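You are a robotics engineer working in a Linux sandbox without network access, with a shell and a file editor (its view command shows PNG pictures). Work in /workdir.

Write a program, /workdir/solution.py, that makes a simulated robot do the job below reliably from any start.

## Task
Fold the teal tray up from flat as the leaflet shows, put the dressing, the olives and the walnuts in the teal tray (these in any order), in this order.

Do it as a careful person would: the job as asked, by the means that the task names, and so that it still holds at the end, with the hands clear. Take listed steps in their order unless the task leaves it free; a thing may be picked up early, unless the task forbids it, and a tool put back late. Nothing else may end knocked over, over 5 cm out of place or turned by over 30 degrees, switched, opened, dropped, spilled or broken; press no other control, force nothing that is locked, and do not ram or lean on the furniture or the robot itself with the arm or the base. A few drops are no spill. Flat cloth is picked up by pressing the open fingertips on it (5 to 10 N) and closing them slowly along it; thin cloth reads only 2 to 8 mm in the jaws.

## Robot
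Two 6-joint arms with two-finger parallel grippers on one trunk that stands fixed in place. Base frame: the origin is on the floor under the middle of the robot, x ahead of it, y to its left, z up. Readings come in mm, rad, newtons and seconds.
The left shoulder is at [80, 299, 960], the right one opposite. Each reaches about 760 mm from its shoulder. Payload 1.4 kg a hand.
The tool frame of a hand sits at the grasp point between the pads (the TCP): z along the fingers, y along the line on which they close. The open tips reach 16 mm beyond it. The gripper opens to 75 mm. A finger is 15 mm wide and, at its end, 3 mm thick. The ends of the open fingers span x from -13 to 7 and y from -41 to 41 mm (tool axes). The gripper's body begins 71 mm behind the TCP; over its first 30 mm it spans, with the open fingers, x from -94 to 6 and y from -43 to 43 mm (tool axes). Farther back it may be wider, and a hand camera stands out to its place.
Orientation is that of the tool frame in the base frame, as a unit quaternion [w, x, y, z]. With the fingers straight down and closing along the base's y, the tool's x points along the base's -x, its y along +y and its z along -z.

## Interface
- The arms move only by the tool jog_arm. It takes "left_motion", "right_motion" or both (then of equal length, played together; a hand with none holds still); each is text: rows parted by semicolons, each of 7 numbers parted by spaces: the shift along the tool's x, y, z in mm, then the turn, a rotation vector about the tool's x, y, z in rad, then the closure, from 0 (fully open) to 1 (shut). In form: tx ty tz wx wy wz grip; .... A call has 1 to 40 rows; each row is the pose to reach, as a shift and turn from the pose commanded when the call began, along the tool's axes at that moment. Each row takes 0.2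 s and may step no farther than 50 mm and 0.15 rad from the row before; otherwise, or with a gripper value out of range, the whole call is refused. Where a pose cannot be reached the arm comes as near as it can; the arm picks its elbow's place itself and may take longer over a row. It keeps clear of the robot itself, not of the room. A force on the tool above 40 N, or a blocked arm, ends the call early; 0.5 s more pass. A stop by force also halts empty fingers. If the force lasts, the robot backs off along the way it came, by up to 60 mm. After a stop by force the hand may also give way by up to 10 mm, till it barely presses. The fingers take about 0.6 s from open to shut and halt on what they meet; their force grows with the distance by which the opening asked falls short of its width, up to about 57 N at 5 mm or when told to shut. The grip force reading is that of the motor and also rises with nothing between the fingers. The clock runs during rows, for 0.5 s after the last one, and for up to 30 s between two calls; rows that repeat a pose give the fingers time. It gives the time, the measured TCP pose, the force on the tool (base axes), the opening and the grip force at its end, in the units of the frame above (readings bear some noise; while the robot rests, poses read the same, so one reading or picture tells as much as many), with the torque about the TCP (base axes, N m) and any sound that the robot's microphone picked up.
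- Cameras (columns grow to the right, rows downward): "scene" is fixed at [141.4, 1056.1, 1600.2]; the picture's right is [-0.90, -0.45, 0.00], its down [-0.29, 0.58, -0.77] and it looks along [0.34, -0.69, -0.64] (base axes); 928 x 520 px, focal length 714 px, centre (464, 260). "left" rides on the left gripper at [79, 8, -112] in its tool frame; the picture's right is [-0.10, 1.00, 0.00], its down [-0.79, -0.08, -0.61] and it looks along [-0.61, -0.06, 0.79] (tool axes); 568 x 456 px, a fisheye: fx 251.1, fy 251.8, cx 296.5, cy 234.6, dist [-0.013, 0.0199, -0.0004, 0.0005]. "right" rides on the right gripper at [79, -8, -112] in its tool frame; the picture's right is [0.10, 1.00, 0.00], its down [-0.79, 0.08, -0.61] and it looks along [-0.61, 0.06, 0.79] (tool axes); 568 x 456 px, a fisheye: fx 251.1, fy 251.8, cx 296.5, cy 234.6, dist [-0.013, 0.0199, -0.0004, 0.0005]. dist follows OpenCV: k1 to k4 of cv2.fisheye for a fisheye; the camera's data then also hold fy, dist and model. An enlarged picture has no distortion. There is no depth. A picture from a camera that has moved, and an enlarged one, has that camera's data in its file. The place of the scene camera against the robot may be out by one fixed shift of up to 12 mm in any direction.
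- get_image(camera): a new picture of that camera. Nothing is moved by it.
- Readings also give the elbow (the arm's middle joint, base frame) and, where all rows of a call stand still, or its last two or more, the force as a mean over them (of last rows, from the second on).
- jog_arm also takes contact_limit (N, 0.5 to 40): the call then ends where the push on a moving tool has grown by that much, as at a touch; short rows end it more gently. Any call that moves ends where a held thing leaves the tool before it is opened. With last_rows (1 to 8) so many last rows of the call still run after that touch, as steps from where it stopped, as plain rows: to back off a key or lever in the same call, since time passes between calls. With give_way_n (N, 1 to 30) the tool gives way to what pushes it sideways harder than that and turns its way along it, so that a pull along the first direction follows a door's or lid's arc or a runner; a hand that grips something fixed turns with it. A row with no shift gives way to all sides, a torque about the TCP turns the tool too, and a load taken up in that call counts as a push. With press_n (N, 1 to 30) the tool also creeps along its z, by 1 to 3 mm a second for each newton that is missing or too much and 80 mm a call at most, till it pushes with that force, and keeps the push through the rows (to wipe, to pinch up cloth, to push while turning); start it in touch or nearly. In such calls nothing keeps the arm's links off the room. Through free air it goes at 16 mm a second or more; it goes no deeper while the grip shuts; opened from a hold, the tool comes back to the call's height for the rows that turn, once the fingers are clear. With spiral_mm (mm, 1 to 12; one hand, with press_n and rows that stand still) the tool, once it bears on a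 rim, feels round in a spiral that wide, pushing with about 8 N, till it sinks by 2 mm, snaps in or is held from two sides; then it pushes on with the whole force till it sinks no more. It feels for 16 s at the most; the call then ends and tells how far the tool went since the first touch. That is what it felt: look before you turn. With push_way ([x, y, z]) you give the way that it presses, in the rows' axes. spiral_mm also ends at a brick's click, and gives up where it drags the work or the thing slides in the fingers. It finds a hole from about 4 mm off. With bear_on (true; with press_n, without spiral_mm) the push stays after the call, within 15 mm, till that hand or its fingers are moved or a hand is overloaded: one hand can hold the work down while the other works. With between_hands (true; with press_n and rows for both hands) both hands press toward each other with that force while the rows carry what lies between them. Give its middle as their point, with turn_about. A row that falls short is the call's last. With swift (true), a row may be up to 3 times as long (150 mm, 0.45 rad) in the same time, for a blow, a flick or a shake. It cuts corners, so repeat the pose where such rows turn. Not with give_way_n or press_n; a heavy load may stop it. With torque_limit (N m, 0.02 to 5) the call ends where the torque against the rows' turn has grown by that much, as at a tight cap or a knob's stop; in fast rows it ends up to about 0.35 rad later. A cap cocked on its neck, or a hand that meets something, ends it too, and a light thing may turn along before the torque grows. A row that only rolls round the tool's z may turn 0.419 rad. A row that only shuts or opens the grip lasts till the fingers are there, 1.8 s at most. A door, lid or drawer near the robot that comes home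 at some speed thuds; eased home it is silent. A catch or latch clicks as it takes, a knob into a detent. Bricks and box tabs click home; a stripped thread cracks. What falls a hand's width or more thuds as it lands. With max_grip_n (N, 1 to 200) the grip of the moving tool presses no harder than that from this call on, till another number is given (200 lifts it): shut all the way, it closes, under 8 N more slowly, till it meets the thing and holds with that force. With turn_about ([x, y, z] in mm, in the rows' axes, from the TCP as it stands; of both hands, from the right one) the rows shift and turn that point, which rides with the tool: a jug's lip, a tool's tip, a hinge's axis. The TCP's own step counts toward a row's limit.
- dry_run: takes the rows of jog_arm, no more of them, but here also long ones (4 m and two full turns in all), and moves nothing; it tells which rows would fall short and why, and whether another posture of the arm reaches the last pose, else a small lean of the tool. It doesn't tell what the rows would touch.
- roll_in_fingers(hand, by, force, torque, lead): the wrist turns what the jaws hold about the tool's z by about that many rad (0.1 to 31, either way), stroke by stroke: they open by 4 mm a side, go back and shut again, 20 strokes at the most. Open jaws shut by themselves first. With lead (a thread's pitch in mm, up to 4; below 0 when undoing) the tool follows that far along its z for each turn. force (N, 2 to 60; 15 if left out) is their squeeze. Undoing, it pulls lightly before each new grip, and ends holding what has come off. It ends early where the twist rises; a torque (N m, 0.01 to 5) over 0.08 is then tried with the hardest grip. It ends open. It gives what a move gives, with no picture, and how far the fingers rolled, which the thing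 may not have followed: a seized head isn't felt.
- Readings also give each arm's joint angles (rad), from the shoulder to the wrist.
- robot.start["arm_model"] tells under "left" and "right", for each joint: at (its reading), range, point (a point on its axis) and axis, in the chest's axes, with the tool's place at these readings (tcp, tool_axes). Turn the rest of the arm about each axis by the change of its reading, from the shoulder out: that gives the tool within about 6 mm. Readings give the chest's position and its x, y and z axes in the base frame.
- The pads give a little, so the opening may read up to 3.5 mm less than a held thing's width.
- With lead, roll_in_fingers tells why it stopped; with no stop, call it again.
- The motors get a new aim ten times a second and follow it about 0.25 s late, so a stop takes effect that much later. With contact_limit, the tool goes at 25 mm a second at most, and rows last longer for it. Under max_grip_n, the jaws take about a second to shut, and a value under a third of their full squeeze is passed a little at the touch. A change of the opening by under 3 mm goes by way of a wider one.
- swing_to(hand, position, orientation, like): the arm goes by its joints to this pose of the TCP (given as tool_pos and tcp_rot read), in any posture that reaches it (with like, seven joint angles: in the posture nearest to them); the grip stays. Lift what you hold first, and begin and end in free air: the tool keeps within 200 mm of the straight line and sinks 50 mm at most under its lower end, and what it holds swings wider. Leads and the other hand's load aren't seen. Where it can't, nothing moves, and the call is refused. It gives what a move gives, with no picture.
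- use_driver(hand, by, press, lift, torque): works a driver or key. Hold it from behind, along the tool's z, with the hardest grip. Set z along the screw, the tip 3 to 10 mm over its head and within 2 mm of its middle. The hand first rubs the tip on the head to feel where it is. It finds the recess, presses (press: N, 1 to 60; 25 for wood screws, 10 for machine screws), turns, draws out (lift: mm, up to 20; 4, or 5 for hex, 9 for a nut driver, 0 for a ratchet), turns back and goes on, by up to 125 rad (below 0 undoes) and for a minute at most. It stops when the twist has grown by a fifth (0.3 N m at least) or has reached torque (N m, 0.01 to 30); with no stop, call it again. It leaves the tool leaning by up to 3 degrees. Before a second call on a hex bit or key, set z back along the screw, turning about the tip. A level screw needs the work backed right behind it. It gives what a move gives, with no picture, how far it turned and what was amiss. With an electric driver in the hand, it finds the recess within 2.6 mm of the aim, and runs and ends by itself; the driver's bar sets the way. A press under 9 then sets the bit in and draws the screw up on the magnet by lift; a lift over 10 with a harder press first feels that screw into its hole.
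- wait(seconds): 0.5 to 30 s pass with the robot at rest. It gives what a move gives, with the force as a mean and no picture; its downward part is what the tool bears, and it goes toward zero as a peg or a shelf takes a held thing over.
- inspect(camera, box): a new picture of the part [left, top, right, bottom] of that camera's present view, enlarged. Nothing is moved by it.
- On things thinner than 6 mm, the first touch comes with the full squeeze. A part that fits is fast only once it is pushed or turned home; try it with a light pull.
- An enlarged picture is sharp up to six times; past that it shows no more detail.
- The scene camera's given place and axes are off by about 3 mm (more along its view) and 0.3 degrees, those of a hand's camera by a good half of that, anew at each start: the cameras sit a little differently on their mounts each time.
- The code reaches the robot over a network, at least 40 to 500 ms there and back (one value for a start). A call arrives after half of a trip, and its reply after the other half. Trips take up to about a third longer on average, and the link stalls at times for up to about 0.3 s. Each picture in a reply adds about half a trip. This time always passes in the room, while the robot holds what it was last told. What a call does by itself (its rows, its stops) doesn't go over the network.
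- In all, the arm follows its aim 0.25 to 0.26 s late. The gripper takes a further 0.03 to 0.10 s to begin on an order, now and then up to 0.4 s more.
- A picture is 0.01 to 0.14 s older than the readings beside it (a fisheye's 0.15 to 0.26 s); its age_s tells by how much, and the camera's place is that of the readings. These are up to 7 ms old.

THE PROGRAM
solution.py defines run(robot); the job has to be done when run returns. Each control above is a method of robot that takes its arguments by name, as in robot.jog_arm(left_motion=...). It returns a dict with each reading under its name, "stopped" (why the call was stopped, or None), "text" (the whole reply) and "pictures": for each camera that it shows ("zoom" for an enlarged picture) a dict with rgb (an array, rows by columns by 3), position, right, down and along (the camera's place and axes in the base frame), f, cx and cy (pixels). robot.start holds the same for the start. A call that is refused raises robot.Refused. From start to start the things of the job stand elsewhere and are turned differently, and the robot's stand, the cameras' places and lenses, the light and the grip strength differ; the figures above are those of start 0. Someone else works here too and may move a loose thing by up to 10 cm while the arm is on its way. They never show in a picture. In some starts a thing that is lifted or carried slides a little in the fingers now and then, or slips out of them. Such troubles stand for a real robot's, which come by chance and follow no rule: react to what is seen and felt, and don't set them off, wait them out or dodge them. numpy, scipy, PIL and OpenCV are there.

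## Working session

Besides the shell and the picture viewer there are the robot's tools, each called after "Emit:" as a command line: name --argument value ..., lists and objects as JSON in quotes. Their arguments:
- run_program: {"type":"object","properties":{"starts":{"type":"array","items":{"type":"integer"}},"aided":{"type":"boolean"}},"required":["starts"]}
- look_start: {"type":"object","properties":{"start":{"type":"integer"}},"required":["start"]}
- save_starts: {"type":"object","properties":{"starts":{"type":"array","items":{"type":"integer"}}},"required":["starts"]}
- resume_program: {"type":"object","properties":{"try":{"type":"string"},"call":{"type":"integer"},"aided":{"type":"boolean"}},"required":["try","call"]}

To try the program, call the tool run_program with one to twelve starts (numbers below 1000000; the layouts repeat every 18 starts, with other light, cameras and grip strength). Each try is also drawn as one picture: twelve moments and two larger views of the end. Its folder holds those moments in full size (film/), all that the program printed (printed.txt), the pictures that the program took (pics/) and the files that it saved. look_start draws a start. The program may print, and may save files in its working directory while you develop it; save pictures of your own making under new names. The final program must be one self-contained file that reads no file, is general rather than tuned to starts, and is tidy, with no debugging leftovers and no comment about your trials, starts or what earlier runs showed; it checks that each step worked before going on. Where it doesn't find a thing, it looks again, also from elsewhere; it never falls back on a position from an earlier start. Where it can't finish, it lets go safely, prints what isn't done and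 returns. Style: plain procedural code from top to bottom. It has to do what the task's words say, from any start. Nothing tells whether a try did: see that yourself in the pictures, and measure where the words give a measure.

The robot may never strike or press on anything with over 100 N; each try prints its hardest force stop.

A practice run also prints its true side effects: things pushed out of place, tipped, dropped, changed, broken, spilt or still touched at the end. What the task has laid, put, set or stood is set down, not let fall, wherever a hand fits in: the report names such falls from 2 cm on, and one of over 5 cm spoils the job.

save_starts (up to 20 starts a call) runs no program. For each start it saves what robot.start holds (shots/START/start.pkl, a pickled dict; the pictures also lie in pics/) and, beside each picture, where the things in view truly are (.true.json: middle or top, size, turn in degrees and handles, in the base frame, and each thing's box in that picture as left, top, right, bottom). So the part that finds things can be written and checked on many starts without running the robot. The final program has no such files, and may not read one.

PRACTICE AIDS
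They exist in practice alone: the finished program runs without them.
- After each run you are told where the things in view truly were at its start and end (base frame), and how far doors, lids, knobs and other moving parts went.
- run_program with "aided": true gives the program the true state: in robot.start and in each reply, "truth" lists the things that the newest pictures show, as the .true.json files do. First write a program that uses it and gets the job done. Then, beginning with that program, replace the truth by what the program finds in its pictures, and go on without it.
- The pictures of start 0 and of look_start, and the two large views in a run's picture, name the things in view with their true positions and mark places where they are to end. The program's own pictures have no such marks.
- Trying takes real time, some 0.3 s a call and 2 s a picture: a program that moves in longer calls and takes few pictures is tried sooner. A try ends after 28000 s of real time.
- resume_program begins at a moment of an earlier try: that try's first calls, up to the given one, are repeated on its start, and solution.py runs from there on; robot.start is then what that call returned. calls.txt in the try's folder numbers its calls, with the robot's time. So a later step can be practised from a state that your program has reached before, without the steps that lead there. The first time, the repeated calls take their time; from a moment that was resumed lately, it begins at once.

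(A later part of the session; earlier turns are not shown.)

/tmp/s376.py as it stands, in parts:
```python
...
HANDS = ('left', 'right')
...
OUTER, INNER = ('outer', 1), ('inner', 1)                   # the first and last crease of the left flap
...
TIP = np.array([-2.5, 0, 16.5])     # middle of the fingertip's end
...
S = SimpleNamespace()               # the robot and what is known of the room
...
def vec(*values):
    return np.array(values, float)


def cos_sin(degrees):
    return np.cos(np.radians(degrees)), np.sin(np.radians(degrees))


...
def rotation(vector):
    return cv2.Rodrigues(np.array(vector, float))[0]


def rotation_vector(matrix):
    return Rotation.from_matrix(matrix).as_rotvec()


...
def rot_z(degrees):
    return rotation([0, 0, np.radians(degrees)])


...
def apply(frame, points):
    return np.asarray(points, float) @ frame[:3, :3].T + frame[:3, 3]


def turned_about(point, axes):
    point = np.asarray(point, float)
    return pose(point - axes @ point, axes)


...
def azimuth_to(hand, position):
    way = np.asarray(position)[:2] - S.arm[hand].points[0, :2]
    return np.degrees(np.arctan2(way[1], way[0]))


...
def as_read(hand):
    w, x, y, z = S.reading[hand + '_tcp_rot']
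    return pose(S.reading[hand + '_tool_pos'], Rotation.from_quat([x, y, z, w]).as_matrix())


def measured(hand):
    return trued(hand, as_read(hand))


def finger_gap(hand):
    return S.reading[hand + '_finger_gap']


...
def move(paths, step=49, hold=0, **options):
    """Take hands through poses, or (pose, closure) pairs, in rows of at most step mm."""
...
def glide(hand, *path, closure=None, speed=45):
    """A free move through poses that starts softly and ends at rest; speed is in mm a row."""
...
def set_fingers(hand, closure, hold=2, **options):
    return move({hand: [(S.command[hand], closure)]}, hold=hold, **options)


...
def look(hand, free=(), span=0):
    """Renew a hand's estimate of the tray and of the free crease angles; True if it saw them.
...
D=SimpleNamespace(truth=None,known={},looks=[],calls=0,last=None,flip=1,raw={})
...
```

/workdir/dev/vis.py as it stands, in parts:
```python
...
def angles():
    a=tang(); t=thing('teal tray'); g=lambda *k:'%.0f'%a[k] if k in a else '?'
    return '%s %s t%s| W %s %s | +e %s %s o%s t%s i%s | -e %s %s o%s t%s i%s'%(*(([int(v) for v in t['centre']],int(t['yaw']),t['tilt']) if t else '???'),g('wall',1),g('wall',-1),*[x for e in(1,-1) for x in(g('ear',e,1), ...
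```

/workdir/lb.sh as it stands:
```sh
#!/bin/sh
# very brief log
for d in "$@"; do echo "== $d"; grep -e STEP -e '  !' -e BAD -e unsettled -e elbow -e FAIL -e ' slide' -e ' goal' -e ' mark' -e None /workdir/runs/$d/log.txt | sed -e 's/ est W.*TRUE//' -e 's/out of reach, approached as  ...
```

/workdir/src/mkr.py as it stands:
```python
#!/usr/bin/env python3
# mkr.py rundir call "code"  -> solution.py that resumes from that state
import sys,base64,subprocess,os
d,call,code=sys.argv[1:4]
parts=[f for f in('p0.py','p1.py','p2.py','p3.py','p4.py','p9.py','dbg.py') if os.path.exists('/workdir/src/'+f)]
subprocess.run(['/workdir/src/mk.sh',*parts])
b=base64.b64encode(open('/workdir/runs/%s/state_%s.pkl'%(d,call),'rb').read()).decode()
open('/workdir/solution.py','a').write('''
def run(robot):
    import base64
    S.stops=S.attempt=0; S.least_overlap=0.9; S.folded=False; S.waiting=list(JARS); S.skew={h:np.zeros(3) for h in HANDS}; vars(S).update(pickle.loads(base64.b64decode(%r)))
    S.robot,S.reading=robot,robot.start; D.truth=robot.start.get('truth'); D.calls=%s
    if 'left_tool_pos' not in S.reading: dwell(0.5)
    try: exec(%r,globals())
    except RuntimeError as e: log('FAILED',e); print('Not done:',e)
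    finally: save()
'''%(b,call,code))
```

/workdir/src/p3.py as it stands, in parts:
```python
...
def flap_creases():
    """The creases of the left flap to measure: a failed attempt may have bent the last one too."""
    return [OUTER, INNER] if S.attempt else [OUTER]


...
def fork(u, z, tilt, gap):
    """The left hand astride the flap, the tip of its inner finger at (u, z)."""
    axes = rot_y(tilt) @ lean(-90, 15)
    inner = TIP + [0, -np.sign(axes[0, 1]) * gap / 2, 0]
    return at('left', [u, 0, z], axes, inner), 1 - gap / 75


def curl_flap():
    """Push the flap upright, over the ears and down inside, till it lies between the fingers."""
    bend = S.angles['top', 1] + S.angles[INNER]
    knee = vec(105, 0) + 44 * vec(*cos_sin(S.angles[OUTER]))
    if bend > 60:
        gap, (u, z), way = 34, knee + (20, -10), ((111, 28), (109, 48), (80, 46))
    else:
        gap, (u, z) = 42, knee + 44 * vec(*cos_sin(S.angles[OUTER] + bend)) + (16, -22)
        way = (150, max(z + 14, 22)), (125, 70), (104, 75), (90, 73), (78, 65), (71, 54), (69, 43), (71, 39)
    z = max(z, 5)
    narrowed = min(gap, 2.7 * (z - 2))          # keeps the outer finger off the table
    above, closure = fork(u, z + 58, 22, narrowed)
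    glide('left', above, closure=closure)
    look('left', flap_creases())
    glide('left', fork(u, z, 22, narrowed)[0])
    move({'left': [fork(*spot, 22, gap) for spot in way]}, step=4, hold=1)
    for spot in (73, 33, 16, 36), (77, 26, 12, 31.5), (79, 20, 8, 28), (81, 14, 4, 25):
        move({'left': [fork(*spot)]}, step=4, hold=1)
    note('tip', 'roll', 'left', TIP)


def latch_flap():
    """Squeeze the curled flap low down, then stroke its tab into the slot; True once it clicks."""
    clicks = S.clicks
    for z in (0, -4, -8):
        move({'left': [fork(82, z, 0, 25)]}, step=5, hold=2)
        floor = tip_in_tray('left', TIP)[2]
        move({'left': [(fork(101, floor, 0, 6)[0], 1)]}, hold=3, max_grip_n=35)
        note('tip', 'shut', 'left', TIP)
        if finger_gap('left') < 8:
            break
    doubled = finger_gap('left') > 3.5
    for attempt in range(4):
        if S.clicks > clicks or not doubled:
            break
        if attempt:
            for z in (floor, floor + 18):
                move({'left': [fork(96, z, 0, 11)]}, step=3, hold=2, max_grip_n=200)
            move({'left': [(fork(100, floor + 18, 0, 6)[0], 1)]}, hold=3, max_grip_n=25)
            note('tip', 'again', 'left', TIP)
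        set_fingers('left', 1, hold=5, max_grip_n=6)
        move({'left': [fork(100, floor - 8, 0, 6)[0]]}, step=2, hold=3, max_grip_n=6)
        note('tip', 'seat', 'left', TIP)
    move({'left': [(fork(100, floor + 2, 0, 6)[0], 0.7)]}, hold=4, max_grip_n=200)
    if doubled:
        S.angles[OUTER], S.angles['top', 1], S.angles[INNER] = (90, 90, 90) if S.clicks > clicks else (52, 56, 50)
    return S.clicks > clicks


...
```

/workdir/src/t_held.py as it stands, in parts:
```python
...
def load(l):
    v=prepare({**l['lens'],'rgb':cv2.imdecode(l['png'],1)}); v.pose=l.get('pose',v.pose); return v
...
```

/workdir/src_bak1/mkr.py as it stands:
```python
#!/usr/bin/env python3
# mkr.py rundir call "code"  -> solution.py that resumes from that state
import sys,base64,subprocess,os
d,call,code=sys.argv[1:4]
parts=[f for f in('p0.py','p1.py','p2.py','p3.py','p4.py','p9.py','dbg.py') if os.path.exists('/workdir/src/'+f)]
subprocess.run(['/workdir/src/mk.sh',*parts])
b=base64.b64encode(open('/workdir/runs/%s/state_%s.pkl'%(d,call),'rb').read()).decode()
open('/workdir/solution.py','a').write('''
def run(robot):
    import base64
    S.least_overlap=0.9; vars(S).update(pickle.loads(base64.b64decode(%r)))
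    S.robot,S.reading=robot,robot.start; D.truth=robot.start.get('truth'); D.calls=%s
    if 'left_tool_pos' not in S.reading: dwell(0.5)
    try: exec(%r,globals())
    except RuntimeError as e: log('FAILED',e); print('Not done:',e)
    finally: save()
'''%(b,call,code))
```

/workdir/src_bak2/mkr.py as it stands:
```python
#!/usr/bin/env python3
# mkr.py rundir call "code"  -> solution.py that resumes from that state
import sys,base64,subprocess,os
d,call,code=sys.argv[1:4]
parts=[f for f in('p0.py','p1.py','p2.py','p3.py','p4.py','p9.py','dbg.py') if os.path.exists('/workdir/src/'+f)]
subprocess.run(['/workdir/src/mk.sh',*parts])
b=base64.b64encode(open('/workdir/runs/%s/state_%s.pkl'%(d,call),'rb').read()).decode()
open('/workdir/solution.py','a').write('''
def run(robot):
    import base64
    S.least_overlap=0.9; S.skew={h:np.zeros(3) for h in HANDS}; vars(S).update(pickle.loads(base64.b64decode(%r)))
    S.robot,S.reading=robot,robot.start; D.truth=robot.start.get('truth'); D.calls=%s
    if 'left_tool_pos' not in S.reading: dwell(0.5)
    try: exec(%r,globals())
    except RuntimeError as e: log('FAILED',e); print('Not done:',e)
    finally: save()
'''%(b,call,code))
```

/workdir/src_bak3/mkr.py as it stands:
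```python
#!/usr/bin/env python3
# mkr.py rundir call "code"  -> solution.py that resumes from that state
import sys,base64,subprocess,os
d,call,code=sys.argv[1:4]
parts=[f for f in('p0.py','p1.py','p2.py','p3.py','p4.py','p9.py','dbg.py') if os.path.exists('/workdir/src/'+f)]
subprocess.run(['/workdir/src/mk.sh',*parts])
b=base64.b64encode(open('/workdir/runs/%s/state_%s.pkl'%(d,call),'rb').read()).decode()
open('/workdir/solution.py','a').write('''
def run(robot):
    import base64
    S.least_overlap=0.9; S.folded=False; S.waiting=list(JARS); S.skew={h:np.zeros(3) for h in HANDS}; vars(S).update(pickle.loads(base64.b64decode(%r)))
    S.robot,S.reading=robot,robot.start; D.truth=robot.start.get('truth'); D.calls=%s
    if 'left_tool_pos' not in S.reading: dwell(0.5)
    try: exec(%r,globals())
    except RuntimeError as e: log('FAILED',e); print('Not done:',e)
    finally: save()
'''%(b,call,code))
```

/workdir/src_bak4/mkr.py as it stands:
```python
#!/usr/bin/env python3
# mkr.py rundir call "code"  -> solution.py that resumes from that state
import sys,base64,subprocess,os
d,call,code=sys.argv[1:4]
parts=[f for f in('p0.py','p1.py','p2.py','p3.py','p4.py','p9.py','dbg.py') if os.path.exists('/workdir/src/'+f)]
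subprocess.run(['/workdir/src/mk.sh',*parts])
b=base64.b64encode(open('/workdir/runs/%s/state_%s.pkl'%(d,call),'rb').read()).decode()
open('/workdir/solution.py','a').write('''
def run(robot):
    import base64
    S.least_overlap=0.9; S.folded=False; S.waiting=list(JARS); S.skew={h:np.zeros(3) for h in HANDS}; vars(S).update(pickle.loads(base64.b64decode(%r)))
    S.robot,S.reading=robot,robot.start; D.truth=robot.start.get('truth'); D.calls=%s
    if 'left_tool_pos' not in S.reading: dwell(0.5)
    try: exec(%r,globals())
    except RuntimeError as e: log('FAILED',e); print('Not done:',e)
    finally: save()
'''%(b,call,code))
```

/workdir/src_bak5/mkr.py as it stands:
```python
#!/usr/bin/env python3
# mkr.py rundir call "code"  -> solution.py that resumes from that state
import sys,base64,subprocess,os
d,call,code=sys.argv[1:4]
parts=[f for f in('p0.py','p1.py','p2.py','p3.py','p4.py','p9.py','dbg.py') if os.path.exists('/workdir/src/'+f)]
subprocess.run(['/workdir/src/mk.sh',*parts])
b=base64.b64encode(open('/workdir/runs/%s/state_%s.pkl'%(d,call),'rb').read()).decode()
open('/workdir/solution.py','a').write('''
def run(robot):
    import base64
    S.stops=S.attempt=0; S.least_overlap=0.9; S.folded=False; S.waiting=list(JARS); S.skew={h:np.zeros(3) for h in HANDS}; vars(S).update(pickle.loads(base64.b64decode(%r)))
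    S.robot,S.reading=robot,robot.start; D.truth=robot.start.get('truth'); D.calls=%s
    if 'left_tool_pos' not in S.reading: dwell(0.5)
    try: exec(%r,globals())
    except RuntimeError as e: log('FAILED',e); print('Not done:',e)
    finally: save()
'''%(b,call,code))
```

```bash
cd /workdir; cat runs/096_*/printed.txt; ./lb.sh 096_start323 096_start321 | cut -c1-200
```

```text
== 096_start323
5 6s goal 262.0 369.0 140 (442 24 y144 t0) W -0 -0
7 10s slide [-77. 114.   0.] -50.50457820631533 (442 24 y144 t0) W -0 -0
17 28s slide [-44.  27.   0.] -49.463255340192575 (413 112 y143 t0) W 0 0
33 62s slide [-30. -18.   0.] -12.085209196711617 (397 154 y106 t0) W 0 0
47 88s slide [-4.  4.  0.] -3.1585406890958723 (371 133 y97 t0) W 0 0
69 135s STEP ('wall', -1) (374 131 y99 t0) W 32 1
91 174s STEP ('wall', 1) (373 131 y98 t0) W 38 25
114 221s STEP ('wall', -1) (374 132 y99 t0) W 86 25
132 261s STEP ('wall', 1) (375 133 y99 t0) W 86 88 |-1 -10 o0 t1 i-0 |-1 -10 o0 t1 i-0
133 266s mark bring [-13.   8.   0.] -20.886720083824912 (375 133 y99 t0) W 86 88 |-1 -10 o0 t1 i-0 |-1 -10 o0 t1 i-0
143 284s mark bring [-2. -1.  0.] 0.8899133214351309 (362 139 y78 t0) W 86 87 |-1 -10 o0 t1 i-0 |-1 -10 o1 t1 i-0
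169 340s STEP ('ear', 1, 1) (366 139 y78 t0) W 86 88 |-1 97 o1 t1 i-0 |-1 -10 o1 t1 i-0
193 390s STEP ('ear', 1, -1) (371 137 y76 t0) W 86 88 |93 96 o1 t0 i-0 |-1 -10 o1 t1 i-0
194 395s mark bring [-9.  2.  0.] 182.81330167685599 (371 137 y76 t0) W 86 88 |93 96 o1 t0 i-0 |-1 -10 o1 t1 i-0
208 424s mark bring [ -7. -11.   0.] 1.0852404394167934 (368 148 y78 t0) W 86 88 |93 96 o0 t0 i-0 |-1 -10 o1 t1 i-0
237 490s STEP ('ear', 1, 1) (370 149 y77 t0) W 88 86 |-10 97 o1 t1 i-0 |96 93 o0 t0 i-0
261 540s STEP ('ear', 1, -1) (375 147 y77 t0) W 88 86 |92 97 o1 t1 i-0 |96 93 o0 t0 i-0
262 545s mark bring [-12.  -7.   0.] 1.888782234148124 (375 147 y77 t0) W 88 86 |92 97 o1 t1 i-0 |96 93 o0 t0 i-0
305 641s   ! ['heard: click']
315 662s STEP ('outer', 1) (376 148 y75 t0) W 87 90 |89 89 o89 t89 i90 |96 93 o0 t0 i-0
316 667s mark bring [-13.  -8.   0.] 183.17900428882626 (376 148 y75 t0) W 87 90 |89 89 o89 t89 i90 |96 93 o0 t0 i-0
330 697s mark bring [-7.  0.  0.] 0.5210461022215895 (369 140 y78 t0) W 87 91 |89 89 o89 t89 i90 |96 92 o0 t0 i-0
398 855s STEP ('outer', 1) (374 143 y77 t0) W 91 90 |89 89 o52 t32 i74 |89 89 o89 t89 i90
413 886s   ! ['stopped in row 3 (left hand): the force on the tool passed its limit at 45 N (the readings are from after the stop); the commanded pose is now the mea']
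414 888s   ! ['stopped in row 6 (left hand): the force on the tool passed its limit at 47 N (the readings are from after the stop); the commanded pose is now the mea']
415 890s   ! ['stopped in row 5 (left hand): the force on the tool passed its limit at 45 N (the readings are from after the stop); the commanded pose is now the mea']
416 891s   ! ['stopped in row 5 (left hand): the force on the tool passed its limit at 49 N (the readings are from after the stop); the commanded pose is now the mea']
425 908s STEP ('outer', 1) (379 135 y75 t0) W 91 90 |92 92 o53 t55 i58 |89 89 o89 t89 i90
440 938s   ! ['stopped in row 3 (left hand): the force on the tool passed its limit at 50 N (the readings are from after the stop); the commanded pose is now the mea']
441 940s   ! ['stopped in row 7 (left hand): the force on the tool passed its limit at 45 N (the readings are from after the stop); the commanded pose is now the mea']
442 942s   ! ['stopped in row 6 (left hand): the force on the tool passed its limit at 46 N (the readings are from after the stop); the commanded pose is now the mea']
443 944s   ! ['stopped in row 5 (left hand): the force on the tool passed its limit at 48 N (the readings are from after the stop); the commanded pose is now the mea']
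452 961s STEP ('outer', 1) (383 127 y73 t0) W 91 90 |93 97 o53 t55 i59 |89 89 o89 t89 i90
478 1014s   ! ['heard: click']
486 1030s STEP ('outer', 1) (386 125 y72 t0) W 90 89 |89 89 o89 t88 i91 |89 89 o89 t89 i90
493 1046s mark dressing (386 125 y72 t0) W 90 89 |89 89 o89 t88 i91 |89 89 o89 t89 i90
510 1084s mark olives (386 125 y72 t0) W 90 89 |89 89 o89 t88 i91 |89 89 o89 t89 i90
527 1123s mark walnuts (386 125 y72 t0) W 90 89 |89 89 o89 t88 i91 |89 89 o89 t89 i90
533 1132s    jar walnuts true [ 666. -341.  814.] seen-prior None seen-true None
== 096_start321
3 5s goal 308.0 415.0 140 (482 46 y129 t0) W -0 -0
5 9s slide [-69.  92.  -0.] -36.65719693267735 (482 46 y129 t0) W -0 -0
15 28s slide [-24.  21.  -0.] -36.44459124596452 (438 118 y129 t0) W 0 0
29 58s   ! ['stopped in row 6 (right hand): the force on the tool passed its limit at 42 N (the readings are from after the stop); the commanded pose is now the me']
32 65s slide [-8. -8. -0.] -1.300045053486329 (421 148 y94 t0) W 0 1
54 113s STEP ('wall', -1) (423 149 y92 t0) W 30 1
74 153s STEP ('wall', 1) (422 149 y92 t0) W 38 24
98 203s STEP ('wall', -1) (422 149 y92 t0) W 86 24
116 245s STEP ('wall', 1) (424 149 y93 t0) W 86 86
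117 250s mark bring [-43. -12.  -0.] -15.639535665409156 (424 149 y93 t0) W 86 86
131 274s mark bring [-2. -4. -0.] 0.03329497382868851 (380 137 y77 t0) W 86 86
159 335s STEP ('ear', 1, 1) (378 139 y77 t0) W 86 86 |-4 95 o0 t1 i-0 |-4 -0 o0 t1 i-0
183 387s STEP ('ear', 1, -1) (380 138 y76 t0) W 86 86 |92 95 o0 t1 i-0 |-4 -0 o0 t1 i-0
184 393s mark bring [-2. -1. -0.] 181.36850545612583 (380 138 y76 t0) W 86 86 |92 95 o0 t1 i-0 |-4 -0 o0 t1 i-0
198 424s mark bring [-5. -6. -0.] 0.6943837631220617 (383 144 y77 t0) W 86 86 |92 95 o0 t1 i-0 |-4 -0 o1 t1 i-0
227 491s STEP ('ear', 1, 1) (383 146 y76 t0) W 86 86 |-0 92 o1 t1 i-0 |95 92 o0 t1 i-0
251 544s STEP ('ear', 1, -1) (386 145 y76 t0) W 86 86 |89 91 o1 t1 i-0 |94 92 o0 t1 i-0
252 549s mark bring [-8. -8. -0.] 1.7253889631843862 (386 145 y76 t0) W 86 86 |89 91 o1 t1 i-0 |94 92 o0 t1 i-0
290 641s   ! ['heard: click']
298 657s STEP ('outer', 1) (387 145 y74 t0) W 86 90 |89 89 o89 t88 i91 |94 92 o0 t0 i-0
299 662s mark bring [-8. -5.  0.] 183.11095294980657 (387 145 y74 t0) W 86 90 |89 89 o89 t88 i91 |94 92 o0 t0 i-0
313 693s mark bring [-2. -1.  0.] 0.4993728494744687 (380 142 y77 t0) W 86 91 |89 89 o89 t88 i91 |94 92 o0 t0 i-0
358 802s   ! ['heard: click']
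366 818s STEP ('outer', 1) (381 140 y76 t0) W 91 92 |89 89 o89 t88 i90 |89 89 o89 t88 i91
371 831s mark walnuts (381 140 y76 t0) W 91 90 |89 89 o89 t88 i90 |89 89 o89 t88 i91
386 870s mark olives (382 141 y76 t0) W 91 90 |89 89 o89 t88 i90 |89 89 o89 t88 i91
401 907s mark dressing (382 141 y76 t0) W 91 90 |89 89 o89 t88 i90 |89 89 o89 t88 i91
408 924s    elbow r 0.49
```

```bash
cd /workdir; awk '$1>=284 && $1<=486' runs/096_start323/log.txt | grep -v 'look r' | cut -c1-170
```

```text
288 603s    pinch r [-29.  47.  14.] c [-30.  47.  13.] F [-0.  0.  0.] g 1.0 
289 603s    look l 158 0.94  d5 [152.  12. 107.] [-0. -2.] o+=28/28
291 606s    look l 170 0.92  d4 [221.   7.  67.] [-2. -3.] o+=29/28
298 626s    roll l [96. -0. 16.] c [93. -0. 13.] F [ 0. -1.  3.] g 25.2 
300 630s    shut l [105.  -1.   3.] c [104.   0.   2.] F [ 2. -2. -1.] g 5.7 
302 635s    seat l [105.   0.   1.] c [103.  -0.  -6.] F [ 1.  4. 17.] g 6.2 
305 641s   ! ['heard: click']
305 641s    again l [106.   0.  20.] c [103.   0.  20.] F [ 2. -0. -0.] g 6.0 
307 647s    seat l [105.  -2.   1.] c [103.  -0.  -6.] F [ 1.  3. 14.] g 6.5 
315 662s    look l 178 0.97  d1 [68. -1. 89.] [-1. -3.] w-=89/87 w+=90/90 o+=89/89
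315 662s STEP ('outer', 1) est W 89 90 |90 95 o89 t90 i90 |95 95 o0 t0 i0 TRUE (376 148 y75 t0) W 87 90 |89 89 o89 t89 i90 |96 93 o0 t0 i-0
316 667s mark bring [-13.  -8.   0.] 183.17900428882626 (376 148 y75 t0) W 87 90 |89 89 o89 t89 i90 |96 93 o0 t0 i-0
318 670s    look l 128 0.98  d7 [-27.  52.  61.] [-0. -2.] 
320 672s    look l 93 0.98  d2 [-26.  47.  67.] [-1. -3.] 
322 677s    pinch l [-29.  47.  13.] c [-30.  46.  13.] F [-1. -0.  0.] g 1.0 
326 691s    carried l [ 22. -35.  14.] c [ 22. -34.  13.] F [0. 1. 0.] g 1.0 
330 697s    look l 142 0.95  d5 [ -3.  -3. 105.] [-0. -3.] 
330 697s mark bring [-7.  0.  0.] 0.5210461022215895 (369 140 y78 t0) W 87 91 |89 89 o89 t89 i90 |96 92 o0 t0 i-0
335 710s    look l 176 0.96  d5 [71. -3. 83.] [-1. -2.] w-=92/91 w+=88/87
338 715s    look l 110 0.97  d14 [ 8. 51. 64.] [-0. -2.] 
340 718s    look l 106 0.98  d10 [31. 48. 66.] [-1. -2.] 
342 720s    look l 98 0.97  d2 [22. 46. 64.] [-1. -3.] 
344 724s    pinch l [14. 47. 14.] c [15. 47. 13.] F [-1. -0.  0.] g 1.0 
346 736s    tipped l [70. 46. 86.] c [71. 47. 87.] F [-1. -0.  0.] g 1.0 
351 749s    look l 190 0.96  d7 [68. -5. 91.] [-0. -3.] w-=93/91 w+=92/92 o+=20/20
361 769s    pinch r [-31.  45.  15.] c [-30.  45.  13.] F [1. 1. 2.] g 1.0 
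362 769s    look l 137 0.94  d27 [151.   9. 105.] [-0. -2.] o+=20/20
364 772s    look l 179 0.94  d4 [214.   7.  61.] [-2. -2.] o+=21/20
371 794s    roll l [97. -0. 16.] c [93.  0. 13.] F [ 2. -4.  1.] g 22.9 
373 797s    shut l [106.   1.   5.] c [104.   0.   3.] F [ 1. -1. -0.] g 5.2 
375 801s    seat l [105.   1.  -1.] c [103.   0.  -5.] F [1. 1. 9.] g 6.2 
378 809s    again l [106.   0.  22.] c [103.   0.  21.] F [ 1. -2.  0.] g 5.5 
380 815s    seat l [106.  -2.  -0.] c [103.   0.  -5.] F [2. 0. 8.] g 6.2 
383 821s    again l [108.   1.  22.] c [103.   0.  21.] F [ 2.  2. -1.] g 5.5 
385 827s    seat l [105.  -1.  -1.] c [103.   0.  -5.] F [ 1.  2. 11.] g 6.2 
388 834s    again l [107.   2.  21.] c [103.   0.  21.] F [1. 1. 0.] g 5.5 
390 840s    seat l [105.  -1.  -1.] c [103.   0.  -5.] F [ 0.  0. 10.] g 6.2 
398 855s    look l 169 0.96  d4 [70.  5. 90.] [-1. -1.] w-=92/91 w+=90/90 o+=50/52 i+=48/74
398 855s STEP ('outer', 1) est W 92 90 |95 95 o50 t56 i48 |95 90 o89 t90 i90 TRUE (374 143 y77 t0) W 91 90 |89 89 o52 t32 i74 |89 89 o89 t89 i90
406 871s    pinch r [-32.  45.  14.] c [-30.  46.  13.] F [-0.  0.  1.] g 1.0 
407 871s    look l 118 0.95  d9 [147.  14. 105.] [-1. -2.] o+=54/52 i+=51/74
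409 874s    look l 152 0.96  d5 [169.   6.  77.] [-3. -3.] o+=52/52 i+=51/74
413 886s   ! ['stopped in row 3 (left hand): the force on the tool passed its limit at 45 N (the readings are from after the stop); the commanded pose is now the mea']
414 888s   ! ['stopped in row 6 (left hand): the force on the tool passed its limit at 47 N (the readings are from after the stop); the commanded pose is now the mea']
415 890s   ! ['stopped in row 5 (left hand): the force on the tool passed its limit at 45 N (the readings are from after the stop); the commanded pose is now the mea']
415 890s    roll l [114.  -4.  40.] c [114.  -4.  40.] F [ 2.  2. 17.] g 27.3 
416 891s   ! ['stopped in row 5 (left hand): the force on the tool passed its limit at 49 N (the readings are from after the stop); the commanded pose is now the mea']
417 893s    shut l [103.  -4.  41.] c [104.   0.  41.] F [ 1.  1. 19.] g 0.0 
425 908s    look l 163 0.96  d6 [75.  6. 82.] [-1. -2.] w-=92/91 w+=89/90 o+=54/53 i+=53/58
425 908s STEP ('outer', 1) est W 92 89 |95 95 o54 t56 i53 |95 90 o89 t90 i90 TRUE (379 135 y75 t0) W 91 90 |92 92 o53 t55 i58 |89 89 o89 t89 i90
433 924s    pinch r [-29.  46.  13.] c [-30.  46.  13.] F [-0. -1.  1.] g 1.0 
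434 924s    look l 120 0.95  d19 [133.  11. 109.] [-0. -2.] o+=74/53 i+=47/58
436 927s    look l 155 0.96  d19 [172.   7.  82.] [-1. -1.] o+=52/53 i+=58/58
440 938s   ! ['stopped in row 3 (left hand): the force on the tool passed its limit at 50 N (the readings are from after the stop); the commanded pose is now the mea']
441 940s   ! ['stopped in row 7 (left hand): the force on the tool passed its limit at 45 N (the readings are from after the stop); the commanded pose is now the mea']
442 942s   ! ['stopped in row 6 (left hand): the force on the tool passed its limit at 46 N (the readings are from after the stop); the commanded pose is now the mea']
442 942s    roll l [119.  -6.  42.] c [119.  -6.  42.] F [ 2.  3. 17.] g 27.0 
443 944s   ! ['stopped in row 5 (left hand): the force on the tool passed its limit at 48 N (the readings are from after the stop); the commanded pose is now the mea']
444 946s    shut l [109.  -6.  43.] c [104.   0.  42.] F [ 1.  2. 12.] g 0.0 
452 961s    look l 166 0.96  d4 [71.  7. 80.] [-1. -1.] w-=92/91 w+=90/90 o+=54/53 i+=58/59
452 961s STEP ('outer', 1) est W 92 90 |95 95 o54 t56 i58 |95 90 o89 t90 i90 TRUE (383 127 y73 t0) W 91 90 |93 97 o53 t55 i59 |89 89 o89 t89 i90
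460 977s    pinch r [-32.  48.  13.] c [-30.  46.  13.] F [-0. -1.  0.] g 1.0 
461 977s    look l 124 0.95  d19 [134.  14. 107.] [-0. -2.] o+=75/53 i+=46/59
463 980s    look l 156 0.96  d19 [171.   5.  81.] [-1. -2.] o+=51/53 i+=59/59
469 995s    roll l [97. -1. 14.] c [93.  0. 13.] F [ 1. -0. -0.] g 24.7 
471 998s    shut l [107.  -1.   2.] c [104.  -0.   1.] F [-0.  3.  2.] g 5.5 
473 1003s    seat l [105.  -1.  -0.] c [103.  -0.  -7.] F [ 2.  5. 19.] g 6.2 
476 1008s    again l [107.  -0.  19.] c [103.   0.  19.] F [ 1. -1.  0.] g 6.0 
478 1014s   ! ['heard: click']
478 1014s    seat l [106.  -3.   0.] c [103.  -0.  -7.] F [ 1.  1. 16.] g 6.5 
486 1030s    look l 184 0.97  d2 [70.  1. 87.] [-1. -1.] w-=91/90 w+=89/89 o+=90/89
486 1030s STEP ('outer', 1) est W 91 89 |95 95 o90 t90 i90 |95 90 o89 t90 i90 TRUE (386 125 y72 t0) W 90 89 |89 89 o89 t88 i91 |89 89 o89 t89 i90
```

```bash
cd /workdir/src; cat > /tmp/e.py <<'E'
def sub(f,a,b):
    s=open(f).read(); assert s.count(a)==1,(f,a,s.count(a)); open(f,'w').write(s.replace(a,b))
sub('p3.py','''        gap, (u, z), way = 34, knee + (20, -10), ((111, 28), (109, 48), (80, 46))
    else:
        gap, (u, z) = 42, knee + 44 * vec(*cos_sin(S.angles[OUTER] + bend)) + (16, -22)
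        way = (150, max(z + 14, 22)), (125, 70), (104, 75), (90, 73), (78, 65), (71, 54), (69, 43), (71, 39)
    z = max(z, 5)
    narrowed = min(gap, 2.7 * (z - 2))          # keeps the outer finger off the table
    above, closure = fork(u, z + 58, 22, narrowed)
    glide('left', above, closure=closure)
    look('left', flap_creases())
    glide('left', fork(u, z, 22, narrowed)[0])
    move({'left': [fork(*spot, 22, gap) for spot in way]}, step=4, hold=1)
''','''        tilt, (u, z), way = 35, knee + (-18, 12), [(80, 46)]
    else:
        tilt, (u, z) = 22, knee + 44 * vec(*cos_sin(S.angles[OUTER] + bend)) + (16, -22)
        way = (150, max(z + 14, 22)), (125, 70), (104, 75), (90, 73), (78, 65), (71, 54), (69, 43)
    z = max(z, 5)
    gap = min(42, (z - 2) / cos_sin(tilt)[1])           # keeps the outer finger off the table
    above, closure = fork(u, z + 58, tilt, gap)
    glide('left', above, closure=closure)
    look('left', flap_creases())
    glide('left', fork(u, z, tilt, gap)[0])
    move({'left': [fork(*spot, tilt, 42) for spot in way] + [fork(71, 39, 22, 42)]}, step=4, hold=1)
''')
sub('p3.py','''    for attempt in range(4):
        if S.clicks > clicks or not doubled:
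            break
        if attempt:
''','''    for attempt, grip in enumerate((6, 6, 10, 13, 6)):
        if S.clicks > clicks or not doubled:
            break
        if attempt:
''')
sub('p3.py','''        set_fingers('left', 1, hold=5, max_grip_n=6)
        move({'left': [fork(100, floor - 8, 0, 6)[0]]}, step=2, hold=3, max_grip_n=6)
''','''        set_fingers('left', 1, hold=5, max_grip_n=grip)
        move({'left': [fork(100, floor - 8, 0, 6)[0]]}, step=2, hold=3, max_grip_n=grip)
''')
E
python3 /tmp/e.py
cat > mkl.py <<'E'
#!/usr/bin/env python3
# mkl.py rundir statecall lookcall code : resume right after a left look
import sys,pickle,subprocess,numpy as np
d,sc,lc,code=sys.argv[1:5]
L=[l for l in pickle.load(open('/workdir/runs/%s/looks.pkl'%d,'rb')) if l['call']<=int(lc)]
l=L[-1]; r=[x for x in L if x['hand']=='right'][-1]
pre='''
D.calls=%s
tool=np.array(%r); ft=np.array(%r); S.angles=%r
S.tray['right']=np.array(%r)
S.skew['left']=rot_z(-azimuth_to('left',apply(tool,TIP)))@rotation_vector(tool[:3,:3]@as_read('left')[:3,:3].T)
tip,tilt=apply(measured('left'),TIP),np.cross(ft[:3,2],[0,0,1])
S.skew['left']=S.skew['left']+rot_z(-azimuth_to('left',tip))@tilt
S.tray['left']=turned_about(tip,rotation(tilt))@ft
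S.command={h:measured(h) for h in HANDS}
S.closure={h:(1 if finger_gap(h)<3 else 1-finger_gap(h)/75) for h in HANDS}
'''%(lc,l['tool'].tolist(),l['fit']['tray'].tolist(),{k:float(v) for k,v in l['fit']['angles'].items()},r['fit']['tray'].tolist())
subprocess.run(['python3','mkr.py',d,sc,pre+code])
E
python3 mkl.py 096_start323 330 364 "
VERBOSE=True
c,s=cos_sin(20); u,z=121+88*c,88*s-22; gap=2.7*(z-2); S.closure['left']=1-gap/75
way = (150, max(z + 14, 22)), (125, 70), (104, 75), (90, 73), (78, 65), (71, 54), (69, 43)
glide('left', fork(u, z, 22, gap)[0])
move({'left': [fork(*spot, 22, 42) for spot in way] + [fork(71, 39, 22, 42)]}, step=4, hold=1)
for spot in (73, 33, 16, 36), (77, 26, 12, 31.5), (79, 20, 8, 28), (81, 14, 4, 25):
    move({'left': [fork(*spot)]}, step=4, hold=1)
    note('tip', 'roll', 'left', TIP)
latch_flap()
"
```

```text
(no output)
```

Emit:
resume_program --try "096_start323" --call 364 --aided true

```text
start 323: the program ran to its end; ended at 806 s after 18 calls; force stops 0; side effects: topping tray front is still touched; picture: runs/097_start323/film.png
truly, at the start (base frame, mm): teal tray middle [442.0, 24.0, 741.0], turned -36.0 degrees; dressing middle [527.0, -262.0, 796.0], turned 8.0 degrees; teal tray inside top [444.0, 27.0, 742.0], turned -36.0 degrees; olives middle [597.0, -301.0, 790.0], turned 16.0 degrees; walnuts middle [666.0, -341.0, 783.0], turned 24.0 degrees; teal tray left front ear middle [304.0, 42.0, 741.0], turned to 0.0 degrees (shut 90.0, open 0.0); teal tray left wall top middle [320.0, 112.0, 741.0], turned to -0.0 degrees (shut 90.0, open 0.0); teal tray left outer wall middle [339.0, 98.0, 741.0], turned to 0.0 degrees (shut 90.0, open 0.0); teal tray left inner wall middle [302.0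, 125.0, 741.0], turned to -0.0 degrees (shut 90.0, open 0.0); teal tray front wall middle [403.0, -31.0, 741.0], turned to -0.0 degrees (shut 90.0, open 0.0); teal tray left back ear middle [381.0, 148.0, 741.0], turned to 0.0 degrees (shut 90.0, open 0.0); teal tray back wall middle [481.0, 78.0, 741.0], turned to -0.0 degrees (shut 90.0, open 0.0); prep board middle [597.0, -301.0, 746.0], turned 60.0 degrees; teal tray right front ear middle [503.0, -101.0, 741.0], turned to 0.0 degrees (shut 90.0, open 0.0); teal tray right outer wall middle [545.0, -50.0, 741.0], turned to 0.0 degrees (shut 90.0, open 0.0); teal tray right wall top middle [564.0, -64.0, 741.0], turned to -0.0 degrees (shut 90.0, open 0.0)
truly, at the end (base frame, mm): teal tray middle [372.0, 142.0, 741.0], turned -103.0 degrees; dressing middle [527.0, -262.0, 796.0], turned 8.0 degrees; teal tray inside top [376.0, 141.0, 742.0], turned -103.0 degrees; olives middle [597.0, -301.0, 790.0], turned 16.0 degrees; walnuts middle [666.0, -341.0, 783.0], turned 24.0 degrees; teal tray left inner wall middle [394.0, 240.0, 763.0], turned to 91.1 degrees (shut 90.0, open 0.0); teal tray left outer wall middle [396.0, 245.0, 762.0], turned to 89.3 degrees (shut 90.0, open 0.0); teal tray left front ear middle [369.0, 249.0, 760.0], turned to 89.4 degrees (shut 90.0, open 0.0); teal tray left wall top middle [395.0, 243.0, 783.0], turned to 87.9 degrees (shut 90.0, open 0.0); teal tray left back ear middle [421.0, 237.0, 760.0], turned to 89.4 degrees (shut 90.0, open 0.0); teal tray front wall middle [327.0, 152.0, 762.0], turned to 90.1 degrees (shut 90.0, open 0.0); teal tray right inner wall middle [349.0, 43.0, 763.0], turned to 89.7 degrees (shut 90.0, open 0.0); teal tray right wall top middle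 [348.0, 41.0, 783.0], turned to 89.3 degrees (shut 90.0, open 0.0); teal tray right outer wall middle [348.0, 38.0, 762.0], turned to 89.3 degrees (shut 90.0, open 0.0); teal tray back wall middle [416.0, 131.0, 762.0], turned to 90.8 degrees (shut 90.0, open 0.0); tray leaflet middle [724.0, 74.0, 873.0], turned -90.0 degrees
truly, parts that move: teal tray left front ear turns from 90 (shut) to 0 (open) degrees: 0 at the start, -24.3 to 170.8 on the way, 89.4 at the end; teal tray left wall top turns from 90 (shut) to 0 (open) degrees: -0 at the start, -0 to 103 on the way, 87.9 at the end; teal tray left outer wall turns from 90 (shut) to 0 (open) degrees: 0 at the start, -0.1 to 90.7 on the way, 89.3 at the end; teal tray left inner wall turns from 90 (shut) to 0 (open) degrees: -0 at the start, -0 to 109.3 on the way, 91.1 at the end; teal tray front wall turns from 90 (shut) to 0 (open) degrees: -0 at the start, -0 to 147.4 on the way, 90.1 at the end; teal tray left back ear turns from 90 (shut) to 0 (open) degrees: 0 at the start, -14.1 to 163.5 on the way, 89.4 at the end; teal tray back wall turns from 90 (shut) to 0 (open) degrees: -0 at the start, -0 to 144.2 on the way, 90.8 at the end; teal tray right front ear turns from 90 (shut) to 0 (open) degrees: 0 at the start, -24.3 to 163.4 on the way, 89.4 at the end
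```

```bash
cd /workdir; cat runs/097_start323/log.txt | cut -c1-200 | head -70
```

```text
369 787s    roll l [90.  0. 30.] c [90. -0. 28.] F [ 1. -1.  1.] g 36.4 (371 142 y77 t0) W ? 90 |93 96 o91 t65 i42 |89 89 o89 t89 i90
371 790s    roll l [93.  0. 24.] c [92. -0. 23.] F [ 0.  0. -0.] g 31.2 (371 142 y77 t0) W ? 90 |93 96 o90 t80 i41 |89 89 o89 t89 i90
373 791s    roll l [94.  0. 20.] c [93.  0. 18.] F [ 0. -1.  2.] g 28.3 (371 142 y77 t0) W ? 90 |93 96 o91 t91 i41 |89 89 o89 t89 i90
375 794s    roll l [96.  0. 16.] c [93. -0. 13.] F [ 1. -1.  1.] g 25.0 (371 142 y77 t0) W ? 90 |91 91 o89 t99 i44 |89 89 o89 t89 i90
378 798s    shut l [105.   0.   5.] c [104.  -0.   3.] F [ 0. -0. -1.] g 5.7 (372 142 y77 t1) W ? 91 |90 90 o90 t71 i109 |89 89 o89 t89 i90
380 803s   ! ['heard: click']
381 803s    seat l [105.   1.  -1.] c [103.   0.  -5.] F [ 1.  2. 10.] g 6.5 (372 142 y77 t0) W ? 90 |90 90 o90 t89 i92 |89 89 o89 t89 i90
```

```bash
cd /workdir/src; cat > mkl.py <<'E'
#!/usr/bin/env python3
# mkl.py rundir statecall call code : resume with the estimates of the last left look before the call
import sys,pickle,subprocess,numpy as np
d,sc,lc,code=sys.argv[1:5]
L=[l for l in pickle.load(open('/workdir/runs/%s/looks.pkl'%d,'rb')) if l['call']<=int(lc)]
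l=[x for x in L if x['hand']=='left'][-1]; r=[x for x in L if x['hand']=='right'][-1]
R=l['pose'][:3,:3]@np.array([l['lens'][k] for k in('right','down','along')])
pre='''
D.calls=%s
tool=np.array(%r); ft=np.array(%r); S.angles=%r
S.tray['right']=np.array(%r)
tip,tilt=apply(tool,TIP),np.cross(ft[:3,2],[0,0,1])
S.skew['left']=rot_z(-azimuth_to('left',tip))@(rotation_vector(np.array(%r))+tilt)
S.tray['left']=turned_about(tip,rotation(tilt))@ft
S.command={h:measured(h) for h in HANDS}
S.closure={h:(1 if finger_gap(h)<8 else 1-finger_gap(h)/75) for h in HANDS}
'''%(lc,l['tool'].tolist(),l['fit']['tray'].tolist(),{k:float(v) for k,v in l['fit']['angles'].items()},r['fit']['tray'].tolist(),R.tolist())
subprocess.run(['python3','mkr.py',d,sc,pre+code])
E
python3 mkl.py 096_start323 330 380 "
VERBOSE=True
floor=3
S.command['left']=fork(100, floor - 8, 0, 6)[0]
note('tip', 'now', 'left', TIP)
clicks=S.clicks
for grip in (10,13,16,6):
        if S.clicks > clicks: break
        for z in (floor, floor + 18):
            move({'left': [fork(96, z, 0, 11)]}, step=3, hold=2, max_grip_n=200)
        note('tip', 'up', 'left', TIP)
        move({'left': [(fork(100, floor + 18, 0, 6)[0], 1)]}, hold=3, max_grip_n=25)
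        note('tip', 'again', 'left', TIP)
        set_fingers('left', 1, hold=5, max_grip_n=grip)
        move({'left': [fork(100, floor - 8, 0, 6)[0]]}, step=2, hold=3, max_grip_n=grip)
        note('tip', 'seat', 'left', TIP)
"
```

```text
(no output)
```

Emit:
resume_program --try "096_start323" --call 380 --aided true

```text
start 323: the program ran to its end; ended at 871 s after 33 calls; force stops 0; side effects: topping tray front is still touched; topping tray left side is still touched; topping tray left inner is still touched; picture: runs/098_start323/film.png
truly, at the start (base frame, mm): teal tray middle [442.0, 24.0, 741.0], turned -36.0 degrees; dressing middle [527.0, -262.0, 796.0], turned 8.0 degrees; teal tray inside top [444.0, 27.0, 742.0], turned -36.0 degrees; olives middle [597.0, -301.0, 790.0], turned 16.0 degrees; walnuts middle [666.0, -341.0, 783.0], turned 24.0 degrees; teal tray left front ear middle [304.0, 42.0, 741.0], turned to 0.0 degrees (shut 90.0, open 0.0); teal tray left wall top middle [320.0, 112.0, 741.0], turned to -0.0 degrees (shut 90.0, open 0.0); teal tray left outer wall middle [339.0, 98.0, 741.0], turned to 0.0 degrees (shut 90.0, open 0.0); teal tray left inner wall middle [302.0, 125.0, 741.0], turned to -0.0 degrees (shut 90.0, open 0.0); teal tray front wall middle [403.0, -31.0, 741.0], turned to -0.0 degrees (shut 90.0, open 0.0); teal tray left back ear middle [381.0, 148.0, 741.0], turned to 0.0 degrees (shut 90.0, open 0.0); teal tray back wall middle [481.0, 78.0, 741.0], turned to -0.0 degrees (shut 90.0, open 0.0); prep board middle [597.0, -301.0, 746.0], turned 60.0 degrees; teal tray right front ear middle [503.0, -101.0, 741.0], turned to 0.0 degrees (shut 90.0, open 0.0); teal tray right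 outer wall middle [545.0, -50.0, 741.0], turned to 0.0 degrees (shut 90.0, open 0.0); teal tray right wall top middle [564.0, -64.0, 741.0], turned to -0.0 degrees (shut 90.0, open 0.0)
truly, at the end (base frame, mm): teal tray middle [374.0, 141.0, 741.0], turned -103.0 degrees; dressing middle [527.0, -262.0, 796.0], turned 8.0 degrees; teal tray inside top [378.0, 140.0, 742.0], turned -103.0 degrees; olives middle [597.0, -301.0, 790.0], turned 16.0 degrees; walnuts middle [666.0, -341.0, 783.0], turned 24.0 degrees; teal tray left outer wall middle [398.0, 243.0, 762.0], turned to 90.5 degrees (shut 90.0, open 0.0); teal tray left inner wall middle [397.0, 239.0, 765.0], turned to 122.2 degrees (shut 90.0, open 0.0); teal tray left front ear middle [372.0, 248.0, 760.0], turned to 89.9 degrees (shut 90.0, open 0.0); teal tray left wall top middle [398.0, 241.0, 784.0], turned to 57.3 degrees (shut 90.0, open 0.0); teal tray left back ear middle [424.0, 235.0, 760.0], turned to 89.9 degrees (shut 90.0, open 0.0); teal tray front wall middle [329.0, 152.0, 762.0], turned to 89.9 degrees (shut 90.0, open 0.0); teal tray right inner wall middle [350.0, 43.0, 763.0], turned to 89.8 degrees (shut 90.0, open 0.0); teal tray right wall top middle [349.0, 40.0, 783.0], turned to 89.2 degrees (shut 90.0, open 0.0); teal tray right outer wall middle [349.0, 38.0, 762.0], turned to 89.3 degrees (shut 90.0, open 0.0); teal tray back wall middle [418.0, 130.0, 762.0], turned to 90.9 degrees (shut 90.0, open 0.0); tray leaflet middle [724.0, 74.0, 873.0], turned -90.0 degrees
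truly, parts that move: teal tray left front ear turns from 90 (shut) to 0 (open) degrees: 0 at the start, 0 to 96.1 on the way, 89.9 at the end; teal tray left wall top turns from 90 (shut) to 0 (open) degrees: -0 at the start, -0 to 58.6 on the way, 57.3 at the end; teal tray left outer wall turns from 90 (shut) to 0 (open) degrees: 0 at the start, 0 to 90.7 on the way, 90.5 at the end; teal tray left inner wall turns from 90 (shut) to 0 (open) degrees: -0 at the start, -0 to 128.3 on the way, 122.2 at the end; teal tray front wall turns from 90 (shut) to 0 (open) degrees: -0 at the start, -0 to 91.8 on the way, 89.9 at the end; teal tray left back ear turns from 90 (shut) to 0 (open) degrees: 0 at the start, 0 to 92.8 on the way, 89.9 at the end; teal tray back wall turns from 90 (shut) to 0 (open) degrees: -0 at the start, -0 to 90.9 on the way, 90.9 at the end; teal tray right front ear turns from 90 (shut) to 0 (open) degrees: 0 at the start, 0 to 0 on the way, 0 at the end
```

```bash
cd /workdir; cat runs/098_start323/log.txt | cut -c1-200 | head -70
```

```text
381 815s    now l [105.  -3.  -0.] c [103.   0.  -5.] F [0. 1. 7.] g 6.2 (372 141 y77 t0) W 91 90 |90 90 o91 t55 i124 |? ? o89 t89 i90
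384 820s    up l [104.   2.  21.] c [102.   0.  21.] F [ 0. -0. -2.] g 11.2 (373 143 y77 t2) W 91 92 |90 90 o91 t42 i125 |? ? o89 t89 i90
386 822s    again l [107.   2.  22.] c [103.   0.  21.] F [ 3. -1.  0.] g 5.5 (373 143 y77 t2) W 91 92 |90 90 o91 t52 i127 |? ? o89 t89 i90
389 829s    seat l [105.  -1.   0.] c [103.   0.  -5.] F [ 1.  2. 14.] g 6.0 (372 141 y76 t0) W 91 90 |90 90 o91 t57 i123 |? ? o89 t89 i90
392 833s    up l [104.   2.  21.] c [102.   0.  21.] F [ 0.  0. -3.] g 10.9 (373 142 y77 t2) W 91 92 |90 90 o91 t43 i124 |? ? o89 t89 i90
394 836s    again l [106.   3.  21.] c [103.   0.  21.] F [ 1. -1.  0.] g 5.5 (373 142 y77 t2) W 91 92 |90 90 o91 t52 i127 |? ? o89 t89 i90
397 842s    seat l [105.  -0.   2.] c [103.   0.  -5.] F [ 0.  2. 19.] g 6.2 (372 141 y77 t0) W 91 90 |90 90 o90 t58 i122 |? ? o89 t89 i90
400 847s    up l [105.   2.  21.] c [102.   0.  21.] F [ 0.  0. -3.] g 11.4 (374 143 y77 t2) W 91 92 |90 90 o90 t44 i123 |? ? o89 t89 i90
402 850s    again l [107.   2.  23.] c [103.   0.  21.] F [ 2.  1. -2.] g 5.5 (375 144 y77 t2) W 91 92 |90 90 o91 t52 i127 |? ? o89 t89 i90
405 856s    seat l [104.  -0.   3.] c [103.   0.  -5.] F [ 1.  2. 20.] g 6.0 (373 141 y76 t0) W 91 90 |90 90 o90 t59 i121 |? ? o89 t89 i90
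408 861s    up l [103.   2.  21.] c [102.   0.  21.] F [ 1. -0. -2.] g 10.9 (374 142 y77 t2) W 91 91 |90 90 o91 t44 i123 |? ? o89 t89 i90
410 864s    again l [106.   2.  22.] c [103.   0.  21.] F [ 2. -0.  1.] g 5.5 (374 142 y77 t2) W 91 92 |90 90 o91 t52 i127 |? ? o89 t89 i90
413 870s    seat l [106.  -0.   0.] c [103.   0.  -5.] F [-0.  2.  8.] g 6.2 (374 141 y77 t0) W 91 90 |90 90 o91 t57 i122 |? ? o89 t89 i90
```

```bash
cd /workdir/src; sed -n '364,373p' ../runs/096_start323/calls.txt | tr '\n' ';'; python3 mkl.py 096_start323 330 367 "
VERBOSE=True
S.command['left'],S.closure['left']=fork(71, 39, 22, 42)
note('tip', 'now', 'left', TIP)
for spot in (73, 33, 16, 36), (77, 26, 12, 31.5), (79, 20, 8, 28), (81, 14, 4, 25):
    move({'left': [fork(*spot)]}, step=4, hold=1)
    note('tip', 'roll', 'left', TIP)
"
```

```text
364 772.5 s get_image;365 774.6 s jog_arm;366 783.5 s jog_arm;367 786.1 s jog_arm;368 787.3 s jog_arm;369 789.2 s jog_arm;370 791.5 s jog_arm;371 793.5 s jog_arm;372 795.3 s jog_arm;373 796.9 s jog_arm;
```

Emit:
resume_program --try "096_start323" --call 367 --aided true

```text
start 323: the program ran to its end; ended at 796 s after 9 calls; force stops 0; side effects: topping tray front is still touched; topping tray left side is still touched; topping tray left inner is still touched; picture: runs/099_start323/film.png
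truly, at the start (base frame, mm): teal tray middle [442.0, 24.0, 741.0], turned -36.0 degrees; dressing middle [527.0, -262.0, 796.0], turned 8.0 degrees; teal tray inside top [444.0, 27.0, 742.0], turned -36.0 degrees; olives middle [597.0, -301.0, 790.0], turned 16.0 degrees; walnuts middle [666.0, -341.0, 783.0], turned 24.0 degrees; teal tray left front ear middle [304.0, 42.0, 741.0], turned to 0.0 degrees (shut 90.0, open 0.0); teal tray left wall top middle [320.0, 112.0, 741.0], turned to -0.0 degrees (shut 90.0, open 0.0); teal tray left outer wall middle [339.0, 98.0, 741.0], turned to 0.0 degrees (shut 90.0, open 0.0); teal tray left inner wall middle [302.0, 125.0, 741.0], turned to -0.0 degrees (shut 90.0, open 0.0); teal tray front wall middle [403.0, -31.0, 741.0], turned to -0.0 degrees (shut 90.0, open 0.0); teal tray left back ear middle [381.0, 148.0, 741.0], turned to 0.0 degrees (shut 90.0, open 0.0); teal tray back wall middle [481.0, 78.0, 741.0], turned to -0.0 degrees (shut 90.0, open 0.0); prep board middle [597.0, -301.0, 746.0], turned 60.0 degrees; teal tray right front ear middle [503.0, -101.0, 741.0], turned to 0.0 degrees (shut 90.0, open 0.0); teal tray right outer wall middle [545.0, -50.0, 741.0], turned to 0.0 degrees (shut 90.0, open 0.0); teal tray right wall top middle [564.0, -64.0, 741.0], turned to -0.0 degrees (shut 90.0, open 0.0)
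truly, at the end (base frame, mm): teal tray middle [371.0, 142.0, 741.0], turned -103.0 degrees; dressing middle [527.0, -262.0, 796.0], turned 8.0 degrees; teal tray inside top [375.0, 141.0, 742.0], turned -103.0 degrees; olives middle [597.0, -301.0, 790.0], turned 16.0 degrees; walnuts middle [666.0, -341.0, 783.0], turned 24.0 degrees; teal tray left inner wall middle [393.0, 232.0, 771.0], turned to 111.6 degrees (shut 90.0, open 0.0); teal tray left wall top middle [396.0, 245.0, 785.0], turned to 33.0 degrees (shut 90.0, open 0.0); teal tray left outer wall middle [396.0, 245.0, 762.0], turned to 88.4 degrees (shut 90.0, open 0.0); teal tray left front ear middle [369.0, 247.0, 760.0], turned to 94.5 degrees (shut 90.0, open 0.0); teal tray left back ear middle [421.0, 235.0, 760.0], turned to 92.8 degrees (shut 90.0, open 0.0); teal tray front wall middle [327.0, 152.0, 762.0], turned to 90.2 degrees (shut 90.0, open 0.0); teal tray right inner wall middle [348.0, 44.0, 763.0], turned to 89.7 degrees (shut 90.0, open 0.0); teal tray right wall top middle [347.0, 41.0, 783.0], turned to 89.3 degrees (shut 90.0, open 0.0); teal tray right outer wall middle [347.0, 39.0, 762.0], turned to 89.3 degrees (shut 90.0, open 0.0); teal tray back wall middle [416.0, 131.0, 762.0], turned to 90.8 degrees (shut 90.0, open 0.0); tray leaflet middle [724.0, 74.0, 873.0], turned -90.0 degrees
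truly, parts that move: teal tray left front ear turns from 90 (shut) to 0 (open) degrees: 0 at the start, 0 to 96.1 on the way, 94.5 at the end; teal tray left wall top turns from 90 (shut) to 0 (open) degrees: -0 at the start, -0 to 38.1 on the way, 33 at the end; teal tray left outer wall turns from 90 (shut) to 0 (open) degrees: 0 at the start, 0 to 90.7 on the way, 88.4 at the end; teal tray left inner wall turns from 90 (shut) to 0 (open) degrees: -0 at the start, -0 to 111.6 on the way, 111.6 at the end; teal tray front wall turns from 90 (shut) to 0 (open) degrees: -0 at the start, -0 to 91.7 on the way, 90.2 at the end; teal tray left back ear turns from 90 (shut) to 0 (open) degrees: 0 at the start, 0 to 92.8 on the way, 92.8 at the end; teal tray back wall turns from 90 (shut) to 0 (open) degrees: -0 at the start, -0 to 90.9 on the way, 90.8 at the end; teal tray right front ear turns from 90 (shut) to 0 (open) degrees: 0 at the start, 0 to 0 on the way, 0 at the end
```

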